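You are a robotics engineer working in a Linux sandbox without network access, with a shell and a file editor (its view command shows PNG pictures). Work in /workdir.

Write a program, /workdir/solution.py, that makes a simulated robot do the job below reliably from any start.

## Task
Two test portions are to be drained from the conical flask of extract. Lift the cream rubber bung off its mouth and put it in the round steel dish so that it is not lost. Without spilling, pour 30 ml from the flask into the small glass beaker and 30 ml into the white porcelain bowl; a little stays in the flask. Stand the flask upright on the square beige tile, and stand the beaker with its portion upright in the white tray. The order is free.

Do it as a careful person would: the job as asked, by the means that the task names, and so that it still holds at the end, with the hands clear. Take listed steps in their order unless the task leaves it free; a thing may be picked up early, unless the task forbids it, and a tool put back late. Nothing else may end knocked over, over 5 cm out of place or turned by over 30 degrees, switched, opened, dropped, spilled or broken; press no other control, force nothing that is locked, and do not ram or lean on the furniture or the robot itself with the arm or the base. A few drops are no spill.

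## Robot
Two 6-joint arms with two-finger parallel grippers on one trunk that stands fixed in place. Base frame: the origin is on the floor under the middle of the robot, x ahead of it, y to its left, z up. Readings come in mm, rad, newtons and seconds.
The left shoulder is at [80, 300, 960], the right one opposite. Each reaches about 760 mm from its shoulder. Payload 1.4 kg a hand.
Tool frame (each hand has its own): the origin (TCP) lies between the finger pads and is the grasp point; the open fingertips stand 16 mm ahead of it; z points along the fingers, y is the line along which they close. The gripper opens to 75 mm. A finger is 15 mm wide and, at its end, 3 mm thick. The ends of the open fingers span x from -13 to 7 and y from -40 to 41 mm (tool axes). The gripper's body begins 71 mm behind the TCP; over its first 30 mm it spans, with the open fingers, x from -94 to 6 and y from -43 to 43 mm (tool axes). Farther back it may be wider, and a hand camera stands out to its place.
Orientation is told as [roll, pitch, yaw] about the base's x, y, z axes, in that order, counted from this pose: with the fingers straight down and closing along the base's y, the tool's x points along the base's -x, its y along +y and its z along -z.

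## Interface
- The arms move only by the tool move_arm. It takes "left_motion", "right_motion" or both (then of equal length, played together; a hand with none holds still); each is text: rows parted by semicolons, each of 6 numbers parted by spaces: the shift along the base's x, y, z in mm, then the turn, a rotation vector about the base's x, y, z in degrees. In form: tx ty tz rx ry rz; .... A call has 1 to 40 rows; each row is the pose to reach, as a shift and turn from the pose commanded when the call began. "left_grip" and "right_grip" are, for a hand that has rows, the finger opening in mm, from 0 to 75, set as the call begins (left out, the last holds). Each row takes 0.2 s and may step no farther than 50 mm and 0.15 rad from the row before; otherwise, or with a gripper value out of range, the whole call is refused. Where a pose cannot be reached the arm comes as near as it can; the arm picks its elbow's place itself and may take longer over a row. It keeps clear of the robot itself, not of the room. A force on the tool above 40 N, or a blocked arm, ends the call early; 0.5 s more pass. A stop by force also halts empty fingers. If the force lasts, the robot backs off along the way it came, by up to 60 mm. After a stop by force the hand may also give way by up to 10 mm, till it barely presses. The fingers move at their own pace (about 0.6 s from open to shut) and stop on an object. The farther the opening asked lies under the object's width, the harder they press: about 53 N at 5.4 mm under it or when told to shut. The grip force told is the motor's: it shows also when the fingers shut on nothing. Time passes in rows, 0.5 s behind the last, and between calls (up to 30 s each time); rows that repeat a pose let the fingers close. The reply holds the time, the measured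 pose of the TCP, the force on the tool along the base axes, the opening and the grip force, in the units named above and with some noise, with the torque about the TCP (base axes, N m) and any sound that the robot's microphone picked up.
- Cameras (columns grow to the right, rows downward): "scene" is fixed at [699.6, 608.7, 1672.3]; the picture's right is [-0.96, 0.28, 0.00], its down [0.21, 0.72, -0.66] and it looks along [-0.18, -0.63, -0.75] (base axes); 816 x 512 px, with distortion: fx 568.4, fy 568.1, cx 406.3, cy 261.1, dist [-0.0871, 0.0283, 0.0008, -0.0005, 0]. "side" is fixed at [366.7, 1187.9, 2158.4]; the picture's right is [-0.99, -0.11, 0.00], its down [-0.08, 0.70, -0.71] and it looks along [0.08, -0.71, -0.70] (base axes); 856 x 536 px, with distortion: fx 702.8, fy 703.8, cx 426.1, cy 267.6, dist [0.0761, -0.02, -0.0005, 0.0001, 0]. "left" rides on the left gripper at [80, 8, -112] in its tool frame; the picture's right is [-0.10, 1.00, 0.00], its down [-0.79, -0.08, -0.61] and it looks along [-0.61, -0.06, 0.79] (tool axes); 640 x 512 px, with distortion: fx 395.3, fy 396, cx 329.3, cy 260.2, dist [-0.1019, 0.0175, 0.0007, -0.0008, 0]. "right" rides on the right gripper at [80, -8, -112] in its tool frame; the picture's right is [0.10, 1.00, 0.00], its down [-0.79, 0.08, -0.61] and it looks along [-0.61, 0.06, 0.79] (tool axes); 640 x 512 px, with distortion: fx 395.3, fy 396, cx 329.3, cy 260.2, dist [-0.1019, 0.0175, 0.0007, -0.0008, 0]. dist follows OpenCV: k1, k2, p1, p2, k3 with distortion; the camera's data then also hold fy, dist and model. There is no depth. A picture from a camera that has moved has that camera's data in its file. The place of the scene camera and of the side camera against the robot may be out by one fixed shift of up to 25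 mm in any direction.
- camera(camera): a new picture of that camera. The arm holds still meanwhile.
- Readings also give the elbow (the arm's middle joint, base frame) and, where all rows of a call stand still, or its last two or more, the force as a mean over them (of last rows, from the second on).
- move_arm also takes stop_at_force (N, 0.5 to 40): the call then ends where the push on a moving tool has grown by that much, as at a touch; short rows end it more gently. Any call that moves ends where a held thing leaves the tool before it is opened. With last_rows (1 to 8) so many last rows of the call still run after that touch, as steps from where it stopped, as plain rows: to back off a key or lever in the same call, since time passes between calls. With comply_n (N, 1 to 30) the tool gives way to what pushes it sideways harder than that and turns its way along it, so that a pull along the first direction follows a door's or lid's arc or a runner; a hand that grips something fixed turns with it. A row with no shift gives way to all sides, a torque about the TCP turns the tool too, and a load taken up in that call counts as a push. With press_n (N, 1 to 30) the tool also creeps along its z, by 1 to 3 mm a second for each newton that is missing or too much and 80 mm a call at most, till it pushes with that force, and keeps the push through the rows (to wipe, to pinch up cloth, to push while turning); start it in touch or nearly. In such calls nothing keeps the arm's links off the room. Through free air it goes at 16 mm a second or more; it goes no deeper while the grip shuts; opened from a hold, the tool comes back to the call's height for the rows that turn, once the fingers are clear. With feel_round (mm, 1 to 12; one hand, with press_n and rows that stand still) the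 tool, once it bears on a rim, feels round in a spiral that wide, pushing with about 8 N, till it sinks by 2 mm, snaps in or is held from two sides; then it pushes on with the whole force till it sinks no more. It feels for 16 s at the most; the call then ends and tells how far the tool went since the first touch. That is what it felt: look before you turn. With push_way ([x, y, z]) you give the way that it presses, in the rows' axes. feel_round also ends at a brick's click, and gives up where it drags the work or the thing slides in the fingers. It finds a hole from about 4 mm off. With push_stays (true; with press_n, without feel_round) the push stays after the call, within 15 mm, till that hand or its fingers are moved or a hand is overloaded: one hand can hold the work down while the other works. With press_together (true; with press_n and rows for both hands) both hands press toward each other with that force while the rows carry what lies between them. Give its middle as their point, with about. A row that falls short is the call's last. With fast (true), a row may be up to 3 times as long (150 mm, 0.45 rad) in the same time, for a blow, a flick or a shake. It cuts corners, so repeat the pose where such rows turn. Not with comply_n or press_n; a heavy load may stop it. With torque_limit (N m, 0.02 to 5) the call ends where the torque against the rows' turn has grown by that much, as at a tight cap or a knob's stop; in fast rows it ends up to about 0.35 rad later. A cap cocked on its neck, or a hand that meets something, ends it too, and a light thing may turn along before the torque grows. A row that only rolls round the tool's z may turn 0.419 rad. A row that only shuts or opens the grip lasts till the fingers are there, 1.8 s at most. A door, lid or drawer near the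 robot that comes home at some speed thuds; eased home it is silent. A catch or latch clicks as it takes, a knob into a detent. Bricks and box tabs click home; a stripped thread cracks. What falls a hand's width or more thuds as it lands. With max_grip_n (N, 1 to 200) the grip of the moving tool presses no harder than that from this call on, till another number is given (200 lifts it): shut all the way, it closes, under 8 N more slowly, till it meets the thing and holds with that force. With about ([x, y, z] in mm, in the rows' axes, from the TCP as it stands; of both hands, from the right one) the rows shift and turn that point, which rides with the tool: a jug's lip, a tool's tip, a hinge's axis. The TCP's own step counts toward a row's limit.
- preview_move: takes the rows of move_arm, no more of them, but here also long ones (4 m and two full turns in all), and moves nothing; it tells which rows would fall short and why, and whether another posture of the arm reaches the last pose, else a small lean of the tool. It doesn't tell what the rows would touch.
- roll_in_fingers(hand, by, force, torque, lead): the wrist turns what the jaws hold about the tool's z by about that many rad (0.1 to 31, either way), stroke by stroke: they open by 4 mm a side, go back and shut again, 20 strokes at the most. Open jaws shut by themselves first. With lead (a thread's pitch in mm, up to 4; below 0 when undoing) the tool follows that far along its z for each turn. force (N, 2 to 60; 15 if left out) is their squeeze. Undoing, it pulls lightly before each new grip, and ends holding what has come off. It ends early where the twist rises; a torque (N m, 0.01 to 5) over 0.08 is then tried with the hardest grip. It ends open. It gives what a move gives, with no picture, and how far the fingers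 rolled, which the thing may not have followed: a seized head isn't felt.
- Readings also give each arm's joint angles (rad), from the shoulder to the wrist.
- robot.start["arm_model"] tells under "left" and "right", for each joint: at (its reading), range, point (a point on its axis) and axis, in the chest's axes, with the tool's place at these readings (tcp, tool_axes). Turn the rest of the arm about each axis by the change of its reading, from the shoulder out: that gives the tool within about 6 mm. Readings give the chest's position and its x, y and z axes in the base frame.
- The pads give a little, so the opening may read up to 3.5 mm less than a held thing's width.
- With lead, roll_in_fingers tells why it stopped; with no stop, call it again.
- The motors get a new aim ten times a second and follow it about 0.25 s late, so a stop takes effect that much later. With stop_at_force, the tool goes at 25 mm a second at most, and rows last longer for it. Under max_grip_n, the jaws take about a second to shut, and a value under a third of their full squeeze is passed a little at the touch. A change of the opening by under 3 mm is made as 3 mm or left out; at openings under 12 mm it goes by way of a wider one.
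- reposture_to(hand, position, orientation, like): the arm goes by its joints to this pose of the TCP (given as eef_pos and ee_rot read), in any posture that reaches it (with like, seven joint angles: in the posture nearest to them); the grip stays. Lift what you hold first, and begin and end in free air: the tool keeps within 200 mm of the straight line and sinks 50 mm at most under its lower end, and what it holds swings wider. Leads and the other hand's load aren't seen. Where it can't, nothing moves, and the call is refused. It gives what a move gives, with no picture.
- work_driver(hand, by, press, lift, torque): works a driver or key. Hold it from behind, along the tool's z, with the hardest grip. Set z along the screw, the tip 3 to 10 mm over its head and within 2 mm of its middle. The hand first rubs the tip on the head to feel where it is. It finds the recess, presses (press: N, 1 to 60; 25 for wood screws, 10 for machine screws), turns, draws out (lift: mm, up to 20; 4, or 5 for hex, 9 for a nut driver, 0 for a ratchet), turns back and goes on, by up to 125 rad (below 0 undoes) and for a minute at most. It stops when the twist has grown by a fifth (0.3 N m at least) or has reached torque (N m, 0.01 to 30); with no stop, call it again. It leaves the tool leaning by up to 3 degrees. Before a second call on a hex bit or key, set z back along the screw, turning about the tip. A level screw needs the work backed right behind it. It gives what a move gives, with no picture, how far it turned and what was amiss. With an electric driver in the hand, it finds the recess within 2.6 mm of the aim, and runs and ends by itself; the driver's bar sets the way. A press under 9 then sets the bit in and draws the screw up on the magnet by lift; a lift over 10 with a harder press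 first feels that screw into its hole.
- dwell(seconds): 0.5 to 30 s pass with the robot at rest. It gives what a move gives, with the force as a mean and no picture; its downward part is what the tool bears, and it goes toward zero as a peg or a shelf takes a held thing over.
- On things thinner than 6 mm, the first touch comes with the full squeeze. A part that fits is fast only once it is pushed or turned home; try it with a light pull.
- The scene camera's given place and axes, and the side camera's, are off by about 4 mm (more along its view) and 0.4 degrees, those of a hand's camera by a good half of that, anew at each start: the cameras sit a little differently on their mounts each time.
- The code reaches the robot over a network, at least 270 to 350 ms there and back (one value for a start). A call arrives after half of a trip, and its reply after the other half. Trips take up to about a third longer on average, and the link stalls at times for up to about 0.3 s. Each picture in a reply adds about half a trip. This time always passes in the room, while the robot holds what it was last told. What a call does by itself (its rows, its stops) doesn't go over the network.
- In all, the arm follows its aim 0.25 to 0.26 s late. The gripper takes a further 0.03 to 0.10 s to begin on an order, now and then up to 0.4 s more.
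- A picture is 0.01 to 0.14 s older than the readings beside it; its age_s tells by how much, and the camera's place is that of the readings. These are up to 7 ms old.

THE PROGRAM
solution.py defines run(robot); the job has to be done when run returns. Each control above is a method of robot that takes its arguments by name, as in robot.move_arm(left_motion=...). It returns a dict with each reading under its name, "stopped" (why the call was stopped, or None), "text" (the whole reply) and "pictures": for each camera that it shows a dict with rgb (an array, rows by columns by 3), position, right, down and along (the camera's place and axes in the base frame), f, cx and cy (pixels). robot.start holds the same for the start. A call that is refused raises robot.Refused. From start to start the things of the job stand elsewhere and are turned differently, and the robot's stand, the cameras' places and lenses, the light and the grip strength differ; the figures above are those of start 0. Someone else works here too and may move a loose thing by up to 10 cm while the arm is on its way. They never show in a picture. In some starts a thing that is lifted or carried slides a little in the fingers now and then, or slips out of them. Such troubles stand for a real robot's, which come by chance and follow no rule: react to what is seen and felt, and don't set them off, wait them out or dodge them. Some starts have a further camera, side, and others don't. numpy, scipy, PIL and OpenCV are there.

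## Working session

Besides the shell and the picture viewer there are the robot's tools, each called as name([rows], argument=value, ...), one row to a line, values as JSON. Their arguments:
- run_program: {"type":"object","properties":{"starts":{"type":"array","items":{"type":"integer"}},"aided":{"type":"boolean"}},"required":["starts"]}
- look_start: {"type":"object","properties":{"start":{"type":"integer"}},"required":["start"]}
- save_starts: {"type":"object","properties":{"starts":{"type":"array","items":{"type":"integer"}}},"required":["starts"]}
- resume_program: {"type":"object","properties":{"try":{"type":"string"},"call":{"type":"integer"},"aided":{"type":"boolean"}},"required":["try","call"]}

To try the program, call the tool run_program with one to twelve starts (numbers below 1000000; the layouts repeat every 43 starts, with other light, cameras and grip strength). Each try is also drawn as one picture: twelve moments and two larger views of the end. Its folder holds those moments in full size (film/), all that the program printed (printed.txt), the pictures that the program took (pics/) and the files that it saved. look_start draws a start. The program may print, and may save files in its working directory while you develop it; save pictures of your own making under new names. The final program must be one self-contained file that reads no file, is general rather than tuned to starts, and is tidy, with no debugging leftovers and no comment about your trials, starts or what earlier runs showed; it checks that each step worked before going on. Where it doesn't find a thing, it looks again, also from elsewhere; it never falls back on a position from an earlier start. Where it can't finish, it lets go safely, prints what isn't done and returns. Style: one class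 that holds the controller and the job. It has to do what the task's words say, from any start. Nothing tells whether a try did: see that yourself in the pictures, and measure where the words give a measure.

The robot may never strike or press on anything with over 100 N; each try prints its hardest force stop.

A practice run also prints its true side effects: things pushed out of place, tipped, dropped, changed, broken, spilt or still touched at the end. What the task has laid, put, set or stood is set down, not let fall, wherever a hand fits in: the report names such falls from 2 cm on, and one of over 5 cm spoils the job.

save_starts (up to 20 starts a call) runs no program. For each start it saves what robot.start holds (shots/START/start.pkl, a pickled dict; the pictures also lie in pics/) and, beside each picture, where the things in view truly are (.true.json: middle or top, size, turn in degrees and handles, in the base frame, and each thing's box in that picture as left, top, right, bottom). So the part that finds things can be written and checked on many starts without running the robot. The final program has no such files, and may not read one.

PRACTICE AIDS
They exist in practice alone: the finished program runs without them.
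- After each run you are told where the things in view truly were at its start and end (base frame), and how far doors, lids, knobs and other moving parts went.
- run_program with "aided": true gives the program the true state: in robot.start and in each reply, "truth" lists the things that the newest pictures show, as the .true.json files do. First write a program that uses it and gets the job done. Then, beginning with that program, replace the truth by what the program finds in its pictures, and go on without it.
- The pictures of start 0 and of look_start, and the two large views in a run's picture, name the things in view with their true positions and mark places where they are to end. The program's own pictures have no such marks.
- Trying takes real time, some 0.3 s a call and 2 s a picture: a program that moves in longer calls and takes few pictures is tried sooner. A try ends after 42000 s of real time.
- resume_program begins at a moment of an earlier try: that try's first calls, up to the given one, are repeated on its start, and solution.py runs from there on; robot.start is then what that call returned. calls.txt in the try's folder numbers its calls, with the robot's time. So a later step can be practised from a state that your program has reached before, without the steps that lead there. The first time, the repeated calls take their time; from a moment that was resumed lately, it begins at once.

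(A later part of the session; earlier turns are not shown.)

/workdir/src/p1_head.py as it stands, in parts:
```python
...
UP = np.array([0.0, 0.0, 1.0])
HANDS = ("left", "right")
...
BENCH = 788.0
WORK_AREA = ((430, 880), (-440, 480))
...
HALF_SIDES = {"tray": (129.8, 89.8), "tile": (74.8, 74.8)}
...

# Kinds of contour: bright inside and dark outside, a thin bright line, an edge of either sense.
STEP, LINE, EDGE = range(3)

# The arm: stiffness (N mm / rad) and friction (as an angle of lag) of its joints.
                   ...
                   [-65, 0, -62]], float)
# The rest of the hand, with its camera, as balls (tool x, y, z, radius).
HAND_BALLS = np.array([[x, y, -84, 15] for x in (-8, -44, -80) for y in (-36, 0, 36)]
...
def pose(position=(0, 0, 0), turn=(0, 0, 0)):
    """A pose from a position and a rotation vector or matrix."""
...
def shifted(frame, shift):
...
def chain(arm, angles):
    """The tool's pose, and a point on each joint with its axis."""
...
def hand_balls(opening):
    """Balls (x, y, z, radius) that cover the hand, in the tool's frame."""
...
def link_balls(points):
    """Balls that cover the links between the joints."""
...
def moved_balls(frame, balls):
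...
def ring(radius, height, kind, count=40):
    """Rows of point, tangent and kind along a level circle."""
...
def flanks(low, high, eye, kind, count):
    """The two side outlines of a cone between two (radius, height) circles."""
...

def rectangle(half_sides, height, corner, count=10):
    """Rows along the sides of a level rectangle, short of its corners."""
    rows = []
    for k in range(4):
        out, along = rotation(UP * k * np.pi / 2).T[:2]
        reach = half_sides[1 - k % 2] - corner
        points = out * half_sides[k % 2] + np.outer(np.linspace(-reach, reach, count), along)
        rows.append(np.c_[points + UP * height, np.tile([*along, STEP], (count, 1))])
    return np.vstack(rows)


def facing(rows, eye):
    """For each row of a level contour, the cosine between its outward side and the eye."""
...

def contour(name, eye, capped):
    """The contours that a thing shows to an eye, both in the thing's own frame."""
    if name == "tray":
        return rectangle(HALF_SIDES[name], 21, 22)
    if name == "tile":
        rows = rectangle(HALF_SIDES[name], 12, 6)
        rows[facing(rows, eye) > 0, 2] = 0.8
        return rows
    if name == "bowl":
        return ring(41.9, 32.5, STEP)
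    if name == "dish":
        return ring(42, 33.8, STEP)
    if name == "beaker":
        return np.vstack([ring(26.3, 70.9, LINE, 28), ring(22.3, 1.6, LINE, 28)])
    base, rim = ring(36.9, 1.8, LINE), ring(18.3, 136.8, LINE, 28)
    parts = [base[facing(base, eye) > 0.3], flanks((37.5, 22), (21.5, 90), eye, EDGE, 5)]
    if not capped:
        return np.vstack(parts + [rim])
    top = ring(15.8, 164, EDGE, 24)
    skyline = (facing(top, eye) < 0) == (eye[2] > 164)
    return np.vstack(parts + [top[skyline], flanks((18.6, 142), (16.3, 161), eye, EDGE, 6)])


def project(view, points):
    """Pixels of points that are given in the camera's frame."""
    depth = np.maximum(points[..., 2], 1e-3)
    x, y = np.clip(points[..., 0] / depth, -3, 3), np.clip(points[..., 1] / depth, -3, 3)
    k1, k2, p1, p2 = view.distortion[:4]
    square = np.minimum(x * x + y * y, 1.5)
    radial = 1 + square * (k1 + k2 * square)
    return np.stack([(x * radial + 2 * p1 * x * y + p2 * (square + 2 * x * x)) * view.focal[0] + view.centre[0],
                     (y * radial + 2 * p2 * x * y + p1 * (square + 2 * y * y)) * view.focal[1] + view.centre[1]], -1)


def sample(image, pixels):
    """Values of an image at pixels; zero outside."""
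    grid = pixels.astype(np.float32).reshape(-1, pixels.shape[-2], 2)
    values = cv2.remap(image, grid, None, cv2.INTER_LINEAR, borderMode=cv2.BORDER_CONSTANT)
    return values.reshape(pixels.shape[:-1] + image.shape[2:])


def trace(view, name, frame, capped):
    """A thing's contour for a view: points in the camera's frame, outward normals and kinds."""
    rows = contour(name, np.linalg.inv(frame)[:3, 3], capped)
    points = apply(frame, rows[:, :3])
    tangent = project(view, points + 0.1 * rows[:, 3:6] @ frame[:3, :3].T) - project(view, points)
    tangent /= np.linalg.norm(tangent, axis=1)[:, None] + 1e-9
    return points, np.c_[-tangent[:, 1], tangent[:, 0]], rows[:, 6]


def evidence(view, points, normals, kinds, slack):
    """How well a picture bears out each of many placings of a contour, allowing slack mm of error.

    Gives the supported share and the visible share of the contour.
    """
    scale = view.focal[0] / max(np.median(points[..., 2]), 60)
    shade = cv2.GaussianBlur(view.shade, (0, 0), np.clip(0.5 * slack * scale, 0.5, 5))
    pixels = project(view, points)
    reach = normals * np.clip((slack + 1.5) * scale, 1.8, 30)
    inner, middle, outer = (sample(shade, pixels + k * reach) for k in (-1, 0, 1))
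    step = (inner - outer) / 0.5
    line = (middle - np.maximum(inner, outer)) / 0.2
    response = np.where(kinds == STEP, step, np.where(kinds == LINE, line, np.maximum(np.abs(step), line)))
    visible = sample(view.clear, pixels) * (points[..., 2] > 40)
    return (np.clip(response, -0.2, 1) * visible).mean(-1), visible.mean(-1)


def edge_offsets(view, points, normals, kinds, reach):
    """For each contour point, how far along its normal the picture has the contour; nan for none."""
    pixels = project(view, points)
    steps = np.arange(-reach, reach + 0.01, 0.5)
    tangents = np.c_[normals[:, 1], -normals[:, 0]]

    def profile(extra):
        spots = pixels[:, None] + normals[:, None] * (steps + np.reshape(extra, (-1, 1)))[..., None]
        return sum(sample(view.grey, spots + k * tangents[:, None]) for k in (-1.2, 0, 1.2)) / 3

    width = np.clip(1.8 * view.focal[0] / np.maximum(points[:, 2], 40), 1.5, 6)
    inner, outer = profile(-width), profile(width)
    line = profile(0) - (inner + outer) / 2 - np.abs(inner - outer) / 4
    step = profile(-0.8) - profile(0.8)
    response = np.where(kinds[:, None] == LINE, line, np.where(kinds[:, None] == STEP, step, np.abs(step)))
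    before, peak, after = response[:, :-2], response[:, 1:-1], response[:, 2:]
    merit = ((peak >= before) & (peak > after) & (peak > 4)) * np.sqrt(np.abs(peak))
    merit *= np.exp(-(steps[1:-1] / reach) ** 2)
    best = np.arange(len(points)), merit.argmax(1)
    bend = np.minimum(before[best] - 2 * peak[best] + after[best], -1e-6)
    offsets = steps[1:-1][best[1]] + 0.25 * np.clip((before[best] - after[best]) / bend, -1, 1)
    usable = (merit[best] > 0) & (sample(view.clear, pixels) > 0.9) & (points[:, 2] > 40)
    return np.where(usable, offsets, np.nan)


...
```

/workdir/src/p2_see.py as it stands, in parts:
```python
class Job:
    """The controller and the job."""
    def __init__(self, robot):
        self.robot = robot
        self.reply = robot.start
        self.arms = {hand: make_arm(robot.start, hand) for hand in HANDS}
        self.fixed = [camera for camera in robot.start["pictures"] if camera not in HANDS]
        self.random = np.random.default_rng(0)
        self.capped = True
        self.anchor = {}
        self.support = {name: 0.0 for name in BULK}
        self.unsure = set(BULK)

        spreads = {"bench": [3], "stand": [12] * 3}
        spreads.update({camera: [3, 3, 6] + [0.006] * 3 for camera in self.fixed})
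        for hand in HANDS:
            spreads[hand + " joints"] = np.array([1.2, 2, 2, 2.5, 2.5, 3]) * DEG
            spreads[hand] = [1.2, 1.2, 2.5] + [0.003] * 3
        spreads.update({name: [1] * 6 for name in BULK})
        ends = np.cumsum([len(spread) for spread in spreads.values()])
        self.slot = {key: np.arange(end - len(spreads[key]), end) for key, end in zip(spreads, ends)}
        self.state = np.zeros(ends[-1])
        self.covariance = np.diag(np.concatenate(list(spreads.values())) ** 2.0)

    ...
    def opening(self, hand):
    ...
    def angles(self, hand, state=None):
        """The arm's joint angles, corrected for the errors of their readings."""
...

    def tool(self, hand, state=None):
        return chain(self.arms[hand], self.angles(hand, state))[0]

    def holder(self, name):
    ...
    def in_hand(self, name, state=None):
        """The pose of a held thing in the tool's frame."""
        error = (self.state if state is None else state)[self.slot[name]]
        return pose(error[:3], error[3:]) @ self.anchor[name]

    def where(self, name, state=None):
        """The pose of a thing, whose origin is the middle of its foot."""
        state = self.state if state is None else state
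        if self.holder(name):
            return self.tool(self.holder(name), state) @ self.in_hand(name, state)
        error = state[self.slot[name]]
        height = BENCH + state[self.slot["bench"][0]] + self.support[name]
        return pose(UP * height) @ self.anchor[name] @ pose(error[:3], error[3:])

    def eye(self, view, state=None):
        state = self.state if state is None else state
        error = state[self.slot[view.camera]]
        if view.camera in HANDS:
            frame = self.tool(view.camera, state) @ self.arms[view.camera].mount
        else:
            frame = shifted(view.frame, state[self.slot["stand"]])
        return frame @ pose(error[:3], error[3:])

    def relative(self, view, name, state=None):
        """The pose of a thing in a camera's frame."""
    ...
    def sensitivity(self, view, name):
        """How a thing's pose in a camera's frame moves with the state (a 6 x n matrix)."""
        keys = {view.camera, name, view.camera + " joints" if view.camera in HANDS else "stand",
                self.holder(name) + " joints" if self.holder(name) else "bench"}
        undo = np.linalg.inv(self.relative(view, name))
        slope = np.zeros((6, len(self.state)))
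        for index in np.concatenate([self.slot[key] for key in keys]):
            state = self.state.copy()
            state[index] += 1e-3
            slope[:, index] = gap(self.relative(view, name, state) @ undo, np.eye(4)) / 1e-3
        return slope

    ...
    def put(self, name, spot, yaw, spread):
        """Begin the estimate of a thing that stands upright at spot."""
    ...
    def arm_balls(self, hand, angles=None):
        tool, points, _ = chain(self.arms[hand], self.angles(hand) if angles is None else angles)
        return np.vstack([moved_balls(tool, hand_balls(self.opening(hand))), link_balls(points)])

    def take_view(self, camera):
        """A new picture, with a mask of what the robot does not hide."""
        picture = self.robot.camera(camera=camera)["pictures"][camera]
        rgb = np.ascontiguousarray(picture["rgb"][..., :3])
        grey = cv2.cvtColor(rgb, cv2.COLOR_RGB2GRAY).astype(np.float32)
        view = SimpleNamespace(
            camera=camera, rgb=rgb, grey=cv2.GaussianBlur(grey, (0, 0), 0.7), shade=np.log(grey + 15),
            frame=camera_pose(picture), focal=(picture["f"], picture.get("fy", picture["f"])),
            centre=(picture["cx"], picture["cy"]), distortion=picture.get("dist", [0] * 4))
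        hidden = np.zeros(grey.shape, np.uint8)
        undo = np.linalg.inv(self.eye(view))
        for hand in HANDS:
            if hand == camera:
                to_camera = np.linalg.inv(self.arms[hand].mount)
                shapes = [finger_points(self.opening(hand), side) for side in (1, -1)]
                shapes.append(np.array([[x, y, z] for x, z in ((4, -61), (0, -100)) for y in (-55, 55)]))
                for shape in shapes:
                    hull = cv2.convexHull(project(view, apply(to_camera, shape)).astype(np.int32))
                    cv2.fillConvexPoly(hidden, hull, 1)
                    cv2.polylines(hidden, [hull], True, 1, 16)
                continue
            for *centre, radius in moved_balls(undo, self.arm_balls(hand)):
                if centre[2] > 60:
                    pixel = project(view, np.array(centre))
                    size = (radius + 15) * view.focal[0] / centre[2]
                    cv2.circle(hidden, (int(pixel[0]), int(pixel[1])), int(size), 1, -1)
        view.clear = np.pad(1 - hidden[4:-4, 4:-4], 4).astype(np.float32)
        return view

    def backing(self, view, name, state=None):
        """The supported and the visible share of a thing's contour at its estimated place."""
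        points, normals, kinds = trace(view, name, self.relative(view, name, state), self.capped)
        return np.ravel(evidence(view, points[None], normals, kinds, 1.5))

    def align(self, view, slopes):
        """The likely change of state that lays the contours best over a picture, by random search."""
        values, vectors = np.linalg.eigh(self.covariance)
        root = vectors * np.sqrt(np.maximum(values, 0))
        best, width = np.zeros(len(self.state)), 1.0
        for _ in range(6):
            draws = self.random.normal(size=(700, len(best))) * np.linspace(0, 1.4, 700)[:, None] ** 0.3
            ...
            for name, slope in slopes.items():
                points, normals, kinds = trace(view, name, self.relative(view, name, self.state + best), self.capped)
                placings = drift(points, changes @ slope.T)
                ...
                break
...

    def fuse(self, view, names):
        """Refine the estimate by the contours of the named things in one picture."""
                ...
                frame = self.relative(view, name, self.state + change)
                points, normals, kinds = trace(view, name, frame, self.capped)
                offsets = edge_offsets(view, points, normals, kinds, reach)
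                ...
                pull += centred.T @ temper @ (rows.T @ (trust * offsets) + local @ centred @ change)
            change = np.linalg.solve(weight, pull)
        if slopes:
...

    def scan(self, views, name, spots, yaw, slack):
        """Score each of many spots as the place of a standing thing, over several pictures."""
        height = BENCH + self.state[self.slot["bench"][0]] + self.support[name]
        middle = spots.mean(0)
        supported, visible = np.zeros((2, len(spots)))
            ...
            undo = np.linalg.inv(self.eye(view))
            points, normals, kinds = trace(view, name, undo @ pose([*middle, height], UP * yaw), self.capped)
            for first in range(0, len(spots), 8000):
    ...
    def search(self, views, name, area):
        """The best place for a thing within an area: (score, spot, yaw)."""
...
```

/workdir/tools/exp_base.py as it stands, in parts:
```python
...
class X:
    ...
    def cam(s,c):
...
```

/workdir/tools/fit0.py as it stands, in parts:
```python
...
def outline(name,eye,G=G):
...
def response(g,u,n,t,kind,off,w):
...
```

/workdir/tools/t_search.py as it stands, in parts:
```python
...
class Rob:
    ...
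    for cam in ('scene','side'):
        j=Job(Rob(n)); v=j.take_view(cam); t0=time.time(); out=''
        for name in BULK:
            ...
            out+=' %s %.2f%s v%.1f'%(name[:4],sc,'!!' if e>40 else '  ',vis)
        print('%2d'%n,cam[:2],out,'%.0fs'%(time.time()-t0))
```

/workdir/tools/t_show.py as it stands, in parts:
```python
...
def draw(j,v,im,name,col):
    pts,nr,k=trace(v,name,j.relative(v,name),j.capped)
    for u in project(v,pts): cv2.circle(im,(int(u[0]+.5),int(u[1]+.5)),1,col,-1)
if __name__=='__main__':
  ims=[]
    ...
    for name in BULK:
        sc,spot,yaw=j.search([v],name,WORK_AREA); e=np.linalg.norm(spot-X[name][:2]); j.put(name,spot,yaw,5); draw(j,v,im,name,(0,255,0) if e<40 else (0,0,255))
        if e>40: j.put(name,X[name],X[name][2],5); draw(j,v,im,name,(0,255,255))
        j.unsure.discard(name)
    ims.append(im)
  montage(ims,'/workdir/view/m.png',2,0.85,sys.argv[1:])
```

View /workdir/view/m.png

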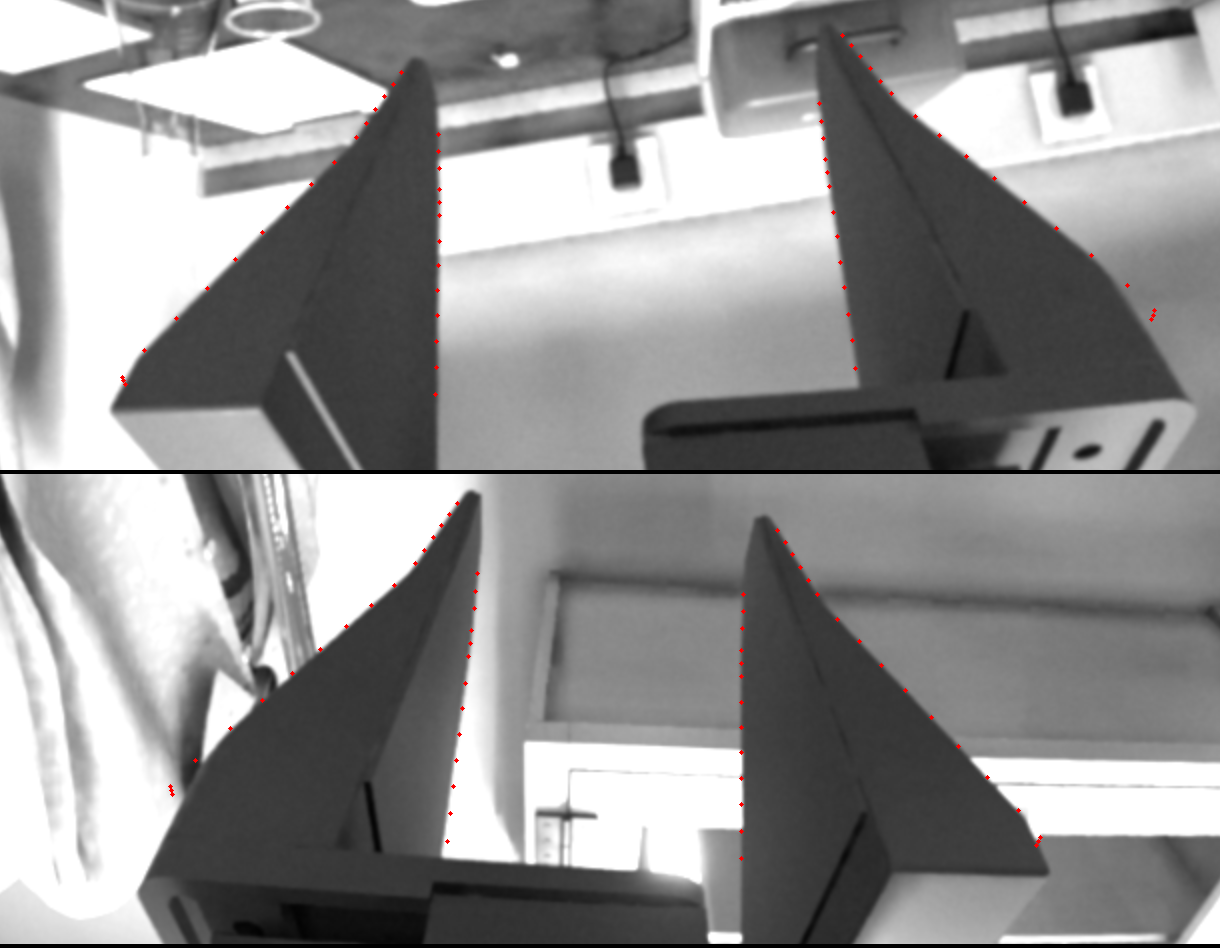

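```bash
cd /workdir; python3 - <<'E'
s=open('src/p1_head.py').read()
s=s.replace('''# Kinds of contour: bright inside and dark outside, a thin bright line, an edge of either sense.
STEP, LINE, EDGE = range(3)
''','''# Kinds of contour: bright inside and dark outside, a thin bright line, an edge of either sense;
# then the tints that the inside and the surroundings of a thing may have.
STEP, LINE, EDGE, WHITE, BEIGE, AMBER, STEEL, DARK = range(8)
''')
s=s.replace('''# The rest of the hand''','''# The outer and the inner edge of a finger as its camera sees them.
FINGER_EDGES = (np.array([[6.1, 21.1, -44.9], [5.9, 7.4, -11.4], [5.9, 2.9, 13.6]]),
                np.array([[-7.7, 0, 12.9], [-15.6, 0, 4.5], [-20.6, 0, -2.7], [-38.7, 0, -32.7]]))
# The rest of the hand''')
s=s.replace("def rectangle(half_sides, height, corner, count=10):","def rectangle(half_sides, height, corner, kind, count):").replace("np.tile([*along, STEP], (count, 1))","np.tile([*along, kind], (count, 1))")
a=s.index("def contour(name"); b=s.index("def project(view")
s=s[:a]+'''def contour(name, eye, capped):
    """The contours and tints that a thing shows to an eye, both in the thing's own frame."""
    if name == "tray":
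        return np.vstack([rectangle(HALF_SIDES[name], 21, 22, STEP, 10), rectangle((108, 68), 12, 10, WHITE, 4),
                          rectangle((152, 112), 10, 30, DARK, 3)])
    if name == "tile":
        rows = rectangle(HALF_SIDES[name], 12, 6, STEP, 10)
        rows[facing(rows, eye) > 0, 2] = 0.8
        return np.vstack([rows, rectangle((60, 60), 12, 10, BEIGE, 5)])
    if name == "bowl":
        return np.vstack([ring(41.9, 32.5, STEP), ring(34, 32, WHITE, 20)])
    if name == "dish":
        return np.vstack([ring(42, 33.8, STEP), ring(39.5, 34, STEEL, 16), ring(22, 34, STEEL, 12),
                          ring(54, 22, DARK, 12)])
    if name == "beaker":
        return np.vstack([ring(26.3, 70.9, LINE, 28), ring(22.3, 1.6, LINE, 32)])
    base, extract = ring(36.9, 1.8, LINE), ring(37, 8, AMBER, 36)
    parts = [base[facing(base, eye) > 0.3], extract[facing(extract, eye) > -0.1],
             flanks((37.5, 22), (21.5, 90), eye, EDGE, 5)]
    if not capped:
        return np.vstack(parts + [ring(18.3, 136.8, LINE, 24)])
    top = ring(15.8, 164, EDGE, 20)
    skyline = (facing(top, eye) < 0) == (eye[2] > 164)
    return np.vstack(parts + [top[skyline], flanks((18.6, 142), (16.3, 161), eye, EDGE, 5), ring(9, 154, WHITE, 10)])


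def finger_contour(opening):
    """The edges of both dark fingers, in the tool's frame."""
    rows = []
    for side in (1, -1):
        for edge in FINGER_EDGES:
            corners = (edge + [0, opening / 2, 0]) * [1, side, 1]
            for start, end in zip(corners, corners[1:]):
                count = int(np.linalg.norm(end - start) / 4) + 1
                points = np.linspace(start, end, count + 2)[1:-1]
                rows.append(np.c_[points, np.tile([*(side * (start - end) / 30), STEP], (count, 1))])
    return np.vstack(rows)


def tints(brightness, yellowness):
    """For each pixel, how well it has each tint, from the log of its share of white and its colour."""
    bright, yellow = (brightness + 0.75) / 0.25, (yellowness - 0.075) / 0.03
    maps = [np.minimum(bright, 1 - yellow), np.minimum(bright, yellow),
            np.minimum((-0.5 - brightness) / 0.25, (yellowness - 0.05) / 0.06),
            np.minimum.reduce([(brightness + 1.4) / 0.25, (-0.2 - brightness) / 0.2, -yellow]),
            (-0.9 - brightness) / 0.3]
    return [np.clip(tint, -0.5, 1) for tint in maps]


'''+s[b:]
s=s.replace('''def trace(view, name, frame, capped):
    """A thing's contour for a view: points in the camera's frame, outward normals and kinds."""
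    rows = contour(name, np.linalg.inv(frame)[:3, 3], capped)
''','''def trace(view, rows, frame):
    """Contour rows as a view has them: points in the camera's frame, outward normals and kinds."""
''').replace("rows[:, 6]\n","rows[:, 6].astype(int)\n")
s=s.replace('''    visible = sample(view.clear, pixels) * (points[..., 2] > 40)
    return (np.clip(response, -0.2, 1) * visible).mean(-1), visible.mean(-1)''','''    response = np.clip(response, -0.2, 1)
    for kind in set(kinds[kinds >= WHITE]):
        response[:, kinds == kind] = sample(view.tints[kind - WHITE], pixels[:, kinds == kind])
    visible = sample(view.clear, pixels) * (points[..., 2] > 40)
    return (response * visible).mean(-1), visible.mean(-1)''')
s=s.replace('''    usable = (merit[best] > 0) & (sample(view.clear, pixels) > 0.9) & (points[:, 2] > 40)
    return np.where(usable, offsets, np.nan)
''','''    usable = (merit[best] > 0) & (sample(view.clear, pixels) > 0.9) & (points[:, 2] > 40) & (kinds < WHITE)
    return np.where(usable, offsets, np.nan)


def contour_pull(view, points, normals, kinds, reach, pivot):
    """Normal equations for the shift, and the turn about pivot, that lay a contour on a picture."""
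    offsets = edge_offsets(view, points, normals, kinds, reach)
    good = np.isfinite(offsets)
    points, normals, offsets = points[good], normals[good], offsets[good]
    moves = project(view, points + np.eye(3)[:, None] * 0.1) - project(view, points)
    across = (moves * normals).sum(-1).T / 0.1
    rows = np.c_[across, np.cross(points - pivot, across)]
    trust = 1.2 / (1 + (3 * offsets / reach) ** 2)
    return rows.T @ (rows * trust[:, None]), rows.T @ (trust * offsets)
''')
open('src/p1_head.py','w').write(s)

s=open('src/p2_see.py').read()
s=s.replace('''            spreads[hand] = [1.2, 1.2, 2.5] + [0.003] * 3''','''            spreads[hand] = [3] * 3 + [0.004] * 3''')
s=s.replace('''        self.capped = True
''','''        self.capped = True
        self.cast = {}
''')
s=s.replace('''    def tool(self, hand, state=None):
        return chain(self.arms[hand], self.angles(hand, state))[0]
''','''    def offset(self, key, state=None):
        """The estimated error of a camera, a hand or a thing, as a small pose."""
        error = (self.state if state is None else state)[self.slot[key]]
        return pose(error[:3], error[3:])

    def tool(self, hand, state=None):
        """The pose that the tool truly has."""
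        return chain(self.arms[hand], self.angles(hand, state))[0] @ self.offset(hand, state)
''')
s=s.replace('''        error = (self.state if state is None else state)[self.slot[name]]
        return pose(error[:3], error[3:]) @ self.anchor[name]
''','''        return self.offset(name, state) @ self.anchor[name]
''')
s=s.replace('''        error = state[self.slot[name]]
        height = BENCH + state[self.slot["bench"][0]] + self.support[name]
        return pose(UP * height) @ self.anchor[name] @ pose(error[:3], error[3:])
''','''        return pose(UP * (self.bench(state) + self.support[name])) @ self.anchor[name] @ self.offset(name, state)
''')
s=s.replace('''    def where(self, name''','''    def bench(self, state=None):
        return BENCH + (self.state if state is None else state)[self.slot["bench"][0]]

    def where(self, name''')
s=s.replace('''        error = state[self.slot[view.camera]]
        if view.camera in HANDS:
            frame = self.tool(view.camera, state) @ self.arms[view.camera].mount
        else:
            frame = shifted(view.frame, state[self.slot["stand"]])
        return frame @ pose(error[:3], error[3:])
''','''        if view.camera in HANDS:
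            return self.tool(view.camera, state) @ self.arms[view.camera].mount
        return shifted(view.frame, state[self.slot["stand"]]) @ self.offset(view.camera, state)
''')
s=s.replace('''        keys = {view.camera, name, view.camera + " joints" if view.camera in HANDS else "stand",
                self.holder(name) + " joints" if self.holder(name) else "bench"}
''','''        holder = self.holder(name)
        keys = {name, view.camera, view.camera + " joints" if view.camera in HANDS else "stand"}
        keys |= {holder, holder + " joints"} if holder else {"bench"}
''')
s=s.replace('''        return np.vstack([moved_balls(tool, hand_balls(self.opening(hand))), link_balls(points)])''','''        return np.vstack([moved_balls(tool @ self.offset(hand), hand_balls(self.opening(hand))), link_balls(points)])''')
s=s.replace('''        hidden = np.zeros(grey.shape, np.uint8)
''','''        red, green, blue = cv2.split(np.log(cv2.GaussianBlur(rgb.astype(np.float32), (0, 0), 1) + 15))
        yellowness = (red + green) / 2 - blue
        lit = (grey >= np.percentile(grey, 70)) & (rgb.max(2) < 250)
        self.cast.setdefault(camera, np.median(yellowness[lit]) if lit.any() else 0.0)
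        view.yellowness = yellowness - self.cast[camera]
        view.brightness = green - np.percentile(green, 97)
        view.tints = tints(view.brightness, view.yellowness)

        hidden = np.zeros(grey.shape, np.uint8)
''')
s=s.replace('''    def backing(self''','''    def outline(self, view, name, frame):
        """A thing's contour in a view, for a pose in the camera's frame."""
        return trace(view, contour(name, np.linalg.inv(frame)[:3, 3], self.capped), frame)

    def check_mount(self, view):
        """Correct a hand camera's place on its tool by the fingers that it sees."""
        arm, rows = self.arms[view.camera], finger_contour(self.opening(view.camera))
        whole = SimpleNamespace(**{**vars(view), "clear": np.ones_like(view.clear)})
        prior = np.diag(np.array([1.3, 1.3, 2.7, 0.003, 0.003, 0.003]) ** -2.0)
        error = np.zeros(6)
        for reach in (16, 12, 9, 7, 5, 4, 3, 3):
            frame = pose(error[:3], error[3:]) @ np.linalg.inv(arm.mount)
            weight, pull = contour_pull(whole, *trace(view, rows, frame), reach, 0)
            error += np.linalg.solve(weight + prior, pull - prior @ error)
        if error @ prior @ error < 30:
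            arm.mount = arm.mount @ np.linalg.inv(pose(error[:3], error[3:]))

    def backing(self''')
s=s.replace("trace(view, name, self.relative(view, name, state), self.capped)","self.outline(view, name, self.relative(view, name, state))")
s=s.replace("trace(view, name, self.relative(view, name, self.state + best), self.capped)","self.outline(view, name, self.relative(view, name, self.state + best))")
s=s.replace("trace(view, name, undo @ pose([*middle, height], UP * yaw), self.capped)","self.outline(view, name, undo @ pose([*middle, height], UP * yaw))")
s=s.replace('''        height = BENCH + self.state[self.slot["bench"][0]] + self.support[name]
''','''        height = self.bench() + self.support[name]
''')
a=s.index("                points, normals, kinds = trace(view, name, frame, self.capped)"); b=s.index("            change = np.linalg.solve(weight, pull)")
s=s[:a]+'''                local, tug = contour_pull(view, *self.outline(view, name, frame), reach, frame[:3, 3])
                temper = np.linalg.inv(np.eye(6) + local @ fault)
                centred = np.vstack([slope[:3] + np.cross(slope[3:].T, frame[:3, 3]).T, slope[3:]])
                weight += centred.T @ temper @ local @ centred
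                pull += centred.T @ temper @ (tug + local @ centred @ change)
'''+s[b:]
open('src/p2_see.py','w').write(s)
s=open('tools/t_search.py').read()
s=s.replace("e=np.linalg.norm(spot-X[name][:2])\n","e=np.linalg.norm(spot-X[name][:2]-sh)\n").replace("t0=time.time(); out=''","t0=time.time(); out=''; k=Job(Rob(n)); [k.put(a,X[a],X[a][2],.5) for a in X]; k.fuse(v,list(X)); j.state[:16]=k.state[:16]; sh=0")
s=s.replace("e>40","e>15").replace("j.unsure.discard(name)\n","j.unsure.discard(name)\n            s2=second(j,v,name,X[name]); res.setdefault(name,[]).append((sc if e<15 else np.nan,s2,vis,n,cam))\n")
s=s.replace("if __name__=='__main__':","""def second(j,v,name,x):
    step=8. if name in HALF_SIDES else 3.
    o=j.scan
    def sc(views,nm,spots,yaw,slack):
        r=o(views,nm,spots,yaw,slack); r[np.linalg.norm(spots-x[:2],axis=1)<30]=-1; return r
    j.scan=sc; r=j.search([v],name,WORK_AREA)[0]; j.scan=o; return r
res={}
if __name__=='__main__':""").replace("        print('%2d'%n,cam[:2],out,'%.0fs'%(time.time()-t0))","        if '!!' in out: print('%2d'%n,cam[:2],out)\n  for k,v in res.items():\n    a=np.array([r[:3] for r in v]); print(k,'true',np.nanpercentile(a[:,0],[0,5,25,50]).round(2),'false',np.percentile(a[:,1],[50,75,95,100]).round(2))")
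open('tools/t_search.py','w').write(s)
s=open('tools/t_show.py').read().replace("trace(v,name,j.relative(v,name),j.capped)","j.outline(v,name,j.relative(v,name))"); open('tools/t_show.py','w').write(s)
E
export OMP_NUM_THREADS=1 OPENBLAS_NUM_THREADS=1; (timeout 550 python3 tools/t_search.py $(seq 0 19) > /tmp/o1 2>&1 &  timeout 550 python3 tools/t_search.py $(seq 20 39) > /tmp/o2 2>&1; wait); cat /tmp/o1 /tmp/o2
```

```text
 0 sc  tray 0.85   v0.9 tile 0.77   v1.0 bowl 0.87   v1.0 dish 0.58!! v1.0 flas 0.68   v1.0 beak 0.69   v1.0
 7 si  tray 0.48!! v1.0 tile 0.59   v0.8 bowl 0.87   v1.0 dish 0.75   v1.0 flas 0.64   v1.0 beak 0.56   v1.0
19 si  tray 0.64!! v1.0 tile 0.82   v0.8 bowl 0.75   v1.0 dish 0.73   v1.0 flas 0.76   v1.0 beak 0.55   v1.0
tray true [0.64 0.69 0.77 0.82] false [0.53 0.56 0.61 0.64]
tile true [0.31 0.69 0.79 0.82] false [0.4  0.42 0.48 0.55]
bowl true [0.7  0.74 0.86 0.87] false [0.55 0.57 0.6  0.62]
dish true [0.56 0.6  0.66 0.71] false [0.54 0.56 0.59 0.62]
flask true [0.63 0.64 0.69 0.76] false [0.47 0.57 0.61 0.64]
beaker true [0.37 0.53 0.62 0.66] false [0.16 0.2  0.26 0.31]
21 si  tray 0.87   v1.0 tile 0.76   v1.0 bowl 0.87   v1.0 dish 0.49!! v1.0 flas 0.76   v1.0 beak 0.61   v1.0
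23 sc  tray 0.62!! v1.0 tile 0.61   v1.0 bowl 0.87   v1.0 dish 0.70   v1.0 flas 0.80   v1.0 beak 0.59   v1.0
27 sc  tray 0.87   v1.0 tile 0.76   v0.5 bowl 0.82   v0.7 dish 0.55!! v0.1 flas 0.83   v1.0 beak 0.74   v1.0
32 sc  tray 0.84   v1.0 tile 0.86   v1.0 bowl 0.87   v1.0 dish 0.54!! v1.0 flas 0.78   v1.0 beak 0.78   v1.0
32 si  tray 0.70   v0.6 tile 0.87   v1.0 bowl 0.56!! v0.0 dish 0.60   v0.5 flas 0.80   v1.0 beak 0.15!! v0.0
39 si  tray 0.47!! v1.0 tile 0.54   v1.0 bowl 0.80   v1.0 dish 0.67   v0.9 flas 0.65   v1.0 beak 0.65   v1.0
tray true [0.64 0.65 0.74 0.79] false [0.53 0.56 0.6  0.61]
tile true [0.41 0.54 0.78 0.84] false [0.39 0.42 0.45 0.46]
bowl true [0.73 0.74 0.8  0.85] false [0.56 0.58 0.61 0.64]
dish true [0.58 0.6  0.66 0.69] false [0.55 0.58 0.6  0.65]
flask true [0.62 0.65 0.7  0.79] false [0.46 0.5  0.6  0.62]
beaker true [0.5  0.54 0.63 0.71] false [0.16 0.22 0.29 0.32]
```

```bash
cd /workdir; python3 - <<'E'
s=open('src/p1_head.py').read()
s=s.replace('''    Gives the supported share and the visible share of the contour.
''','''    Gives the supported share and the visible share of the contour. The support counts only as far
    as the edges and each of the tints agree.
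''')
s=s.replace('''    return (response * visible).mean(-1), visible.mean(-1)''','''    groups = np.array([np.maximum(kinds, EDGE) == kind for kind in set(np.maximum(kinds, EDGE))], float).T
    whole = (response * visible).sum(-1) / (visible.sum(-1) + 1e-6)
    weakest = (((response * visible) @ groups + whole[:, None]) / (visible @ groups + 1)).min(-1)
    return (whole + weakest) / 2 * visible.mean(-1), visible.mean(-1)''')
open('src/p1_head.py','w').write(s)
E
export OMP_NUM_THREADS=1 OPENBLAS_NUM_THREADS=1; (timeout 550 python3 tools/t_search.py $(seq 0 19) > /tmp/o1 2>&1 &  timeout 550 python3 tools/t_search.py $(seq 20 39) > /tmp/o2 2>&1; wait); cat /tmp/o1 /tmp/o2; python3 tools/t_show.py 7:side 19:side 39:side 21:side
```

```text
 0 sc  tray 0.85   v0.9 tile 0.77   v1.0 bowl 0.87   v1.0 dish 0.51!! v1.0 flas 0.64   v1.0 beak 0.69   v1.0
 0 si  tray 0.75   v1.0 tile 0.75   v1.0 bowl 0.83   v0.8 dish 0.54!! v1.0 flas 0.73   v1.0 beak 0.63   v0.8
 4 si  tray 0.74   v1.0 tile 0.85   v1.0 bowl 0.78   v1.0 dish 0.57   v1.0 flas 0.63!! v1.0 beak 0.62   v0.9
 6 si  tray 0.84   v0.8 tile 0.84   v1.0 bowl 0.87   v1.0 dish 0.54!! v1.0 flas 0.82   v1.0 beak 0.63   v1.0
 7 si  tray 0.42!! v1.0 tile 0.52   v0.8 bowl 0.87   v1.0 dish 0.70   v1.0 flas 0.60   v1.0 beak 0.56   v1.0
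19 si  tray 0.59!! v1.0 tile 0.80   v0.8 bowl 0.72   v1.0 dish 0.65   v1.0 flas 0.73   v1.0 beak 0.55   v1.0
tray true [0.61 0.64 0.74 0.78] false [0.49 0.52 0.57 0.62]
tile true [0.25 0.6  0.77 0.8 ] false [0.4  0.42 0.48 0.55]
bowl true [0.69 0.71 0.85 0.87] false [0.48 0.51 0.53 0.56]
dish true [0.52 0.59 0.63 0.66] false [0.47 0.5  0.56 0.6 ]
flask true [0.58 0.6  0.64 0.74] false [0.43 0.53 0.58 0.63]
beaker true [0.37 0.53 0.62 0.66] false [0.16 0.2  0.26 0.31]
21 si  tray 0.86   v1.0 tile 0.75   v1.0 bowl 0.87   v1.0 dish 0.41!! v1.0 flas 0.73   v1.0 beak 0.61   v1.0
23 sc  tray 0.57!! v1.0 tile 0.57   v1.0 bowl 0.87   v1.0 dish 0.64   v1.0 flas 0.76   v1.0 beak 0.60   v1.0
26 si  tray 0.52!! v1.0 tile 0.39   v0.7 bowl 0.87   v1.0 dish 0.62   v0.7 flas 0.78   v1.0 beak 0.55   v1.0
27 sc  tray 0.87   v1.0 tile 0.75   v0.5 bowl 0.82   v0.7 dish 0.51!! v0.1 flas 0.80   v1.0 beak 0.74   v1.0
32 sc  tray 0.80   v1.0 tile 0.86   v1.0 bowl 0.87   v1.0 dish 0.46!! v1.0 flas 0.77   v1.0 beak 0.78   v1.0
32 si  tray 0.68   v0.6 tile 0.87   v1.0 bowl 0.55!! v0.0 dish 0.53   v0.6 flas 0.78   v1.0 beak 0.15!! v0.0
39 si  tray 0.43!! v1.0 tile 0.38   v1.0 bowl 0.79   v1.0 dish 0.63   v0.9 flas 0.62   v1.0 beak 0.65   v1.0
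tray true [0.56 0.6  0.71 0.75] false [0.48 0.52 0.56 0.57]
tile true [0.35 0.39 0.76 0.81] false [0.39 0.42 0.44 0.45]
bowl true [0.7  0.72 0.79 0.85] false [0.49 0.51 0.55 0.6 ]
dish true [0.5  0.55 0.61 0.64] false [0.48 0.51 0.56 0.6 ]
flask true [0.57 0.61 0.66 0.77] false [0.41 0.46 0.58 0.6 ]
beaker true [0.5  0.54 0.63 0.71] false [0.16 0.22 0.29 0.32]
```

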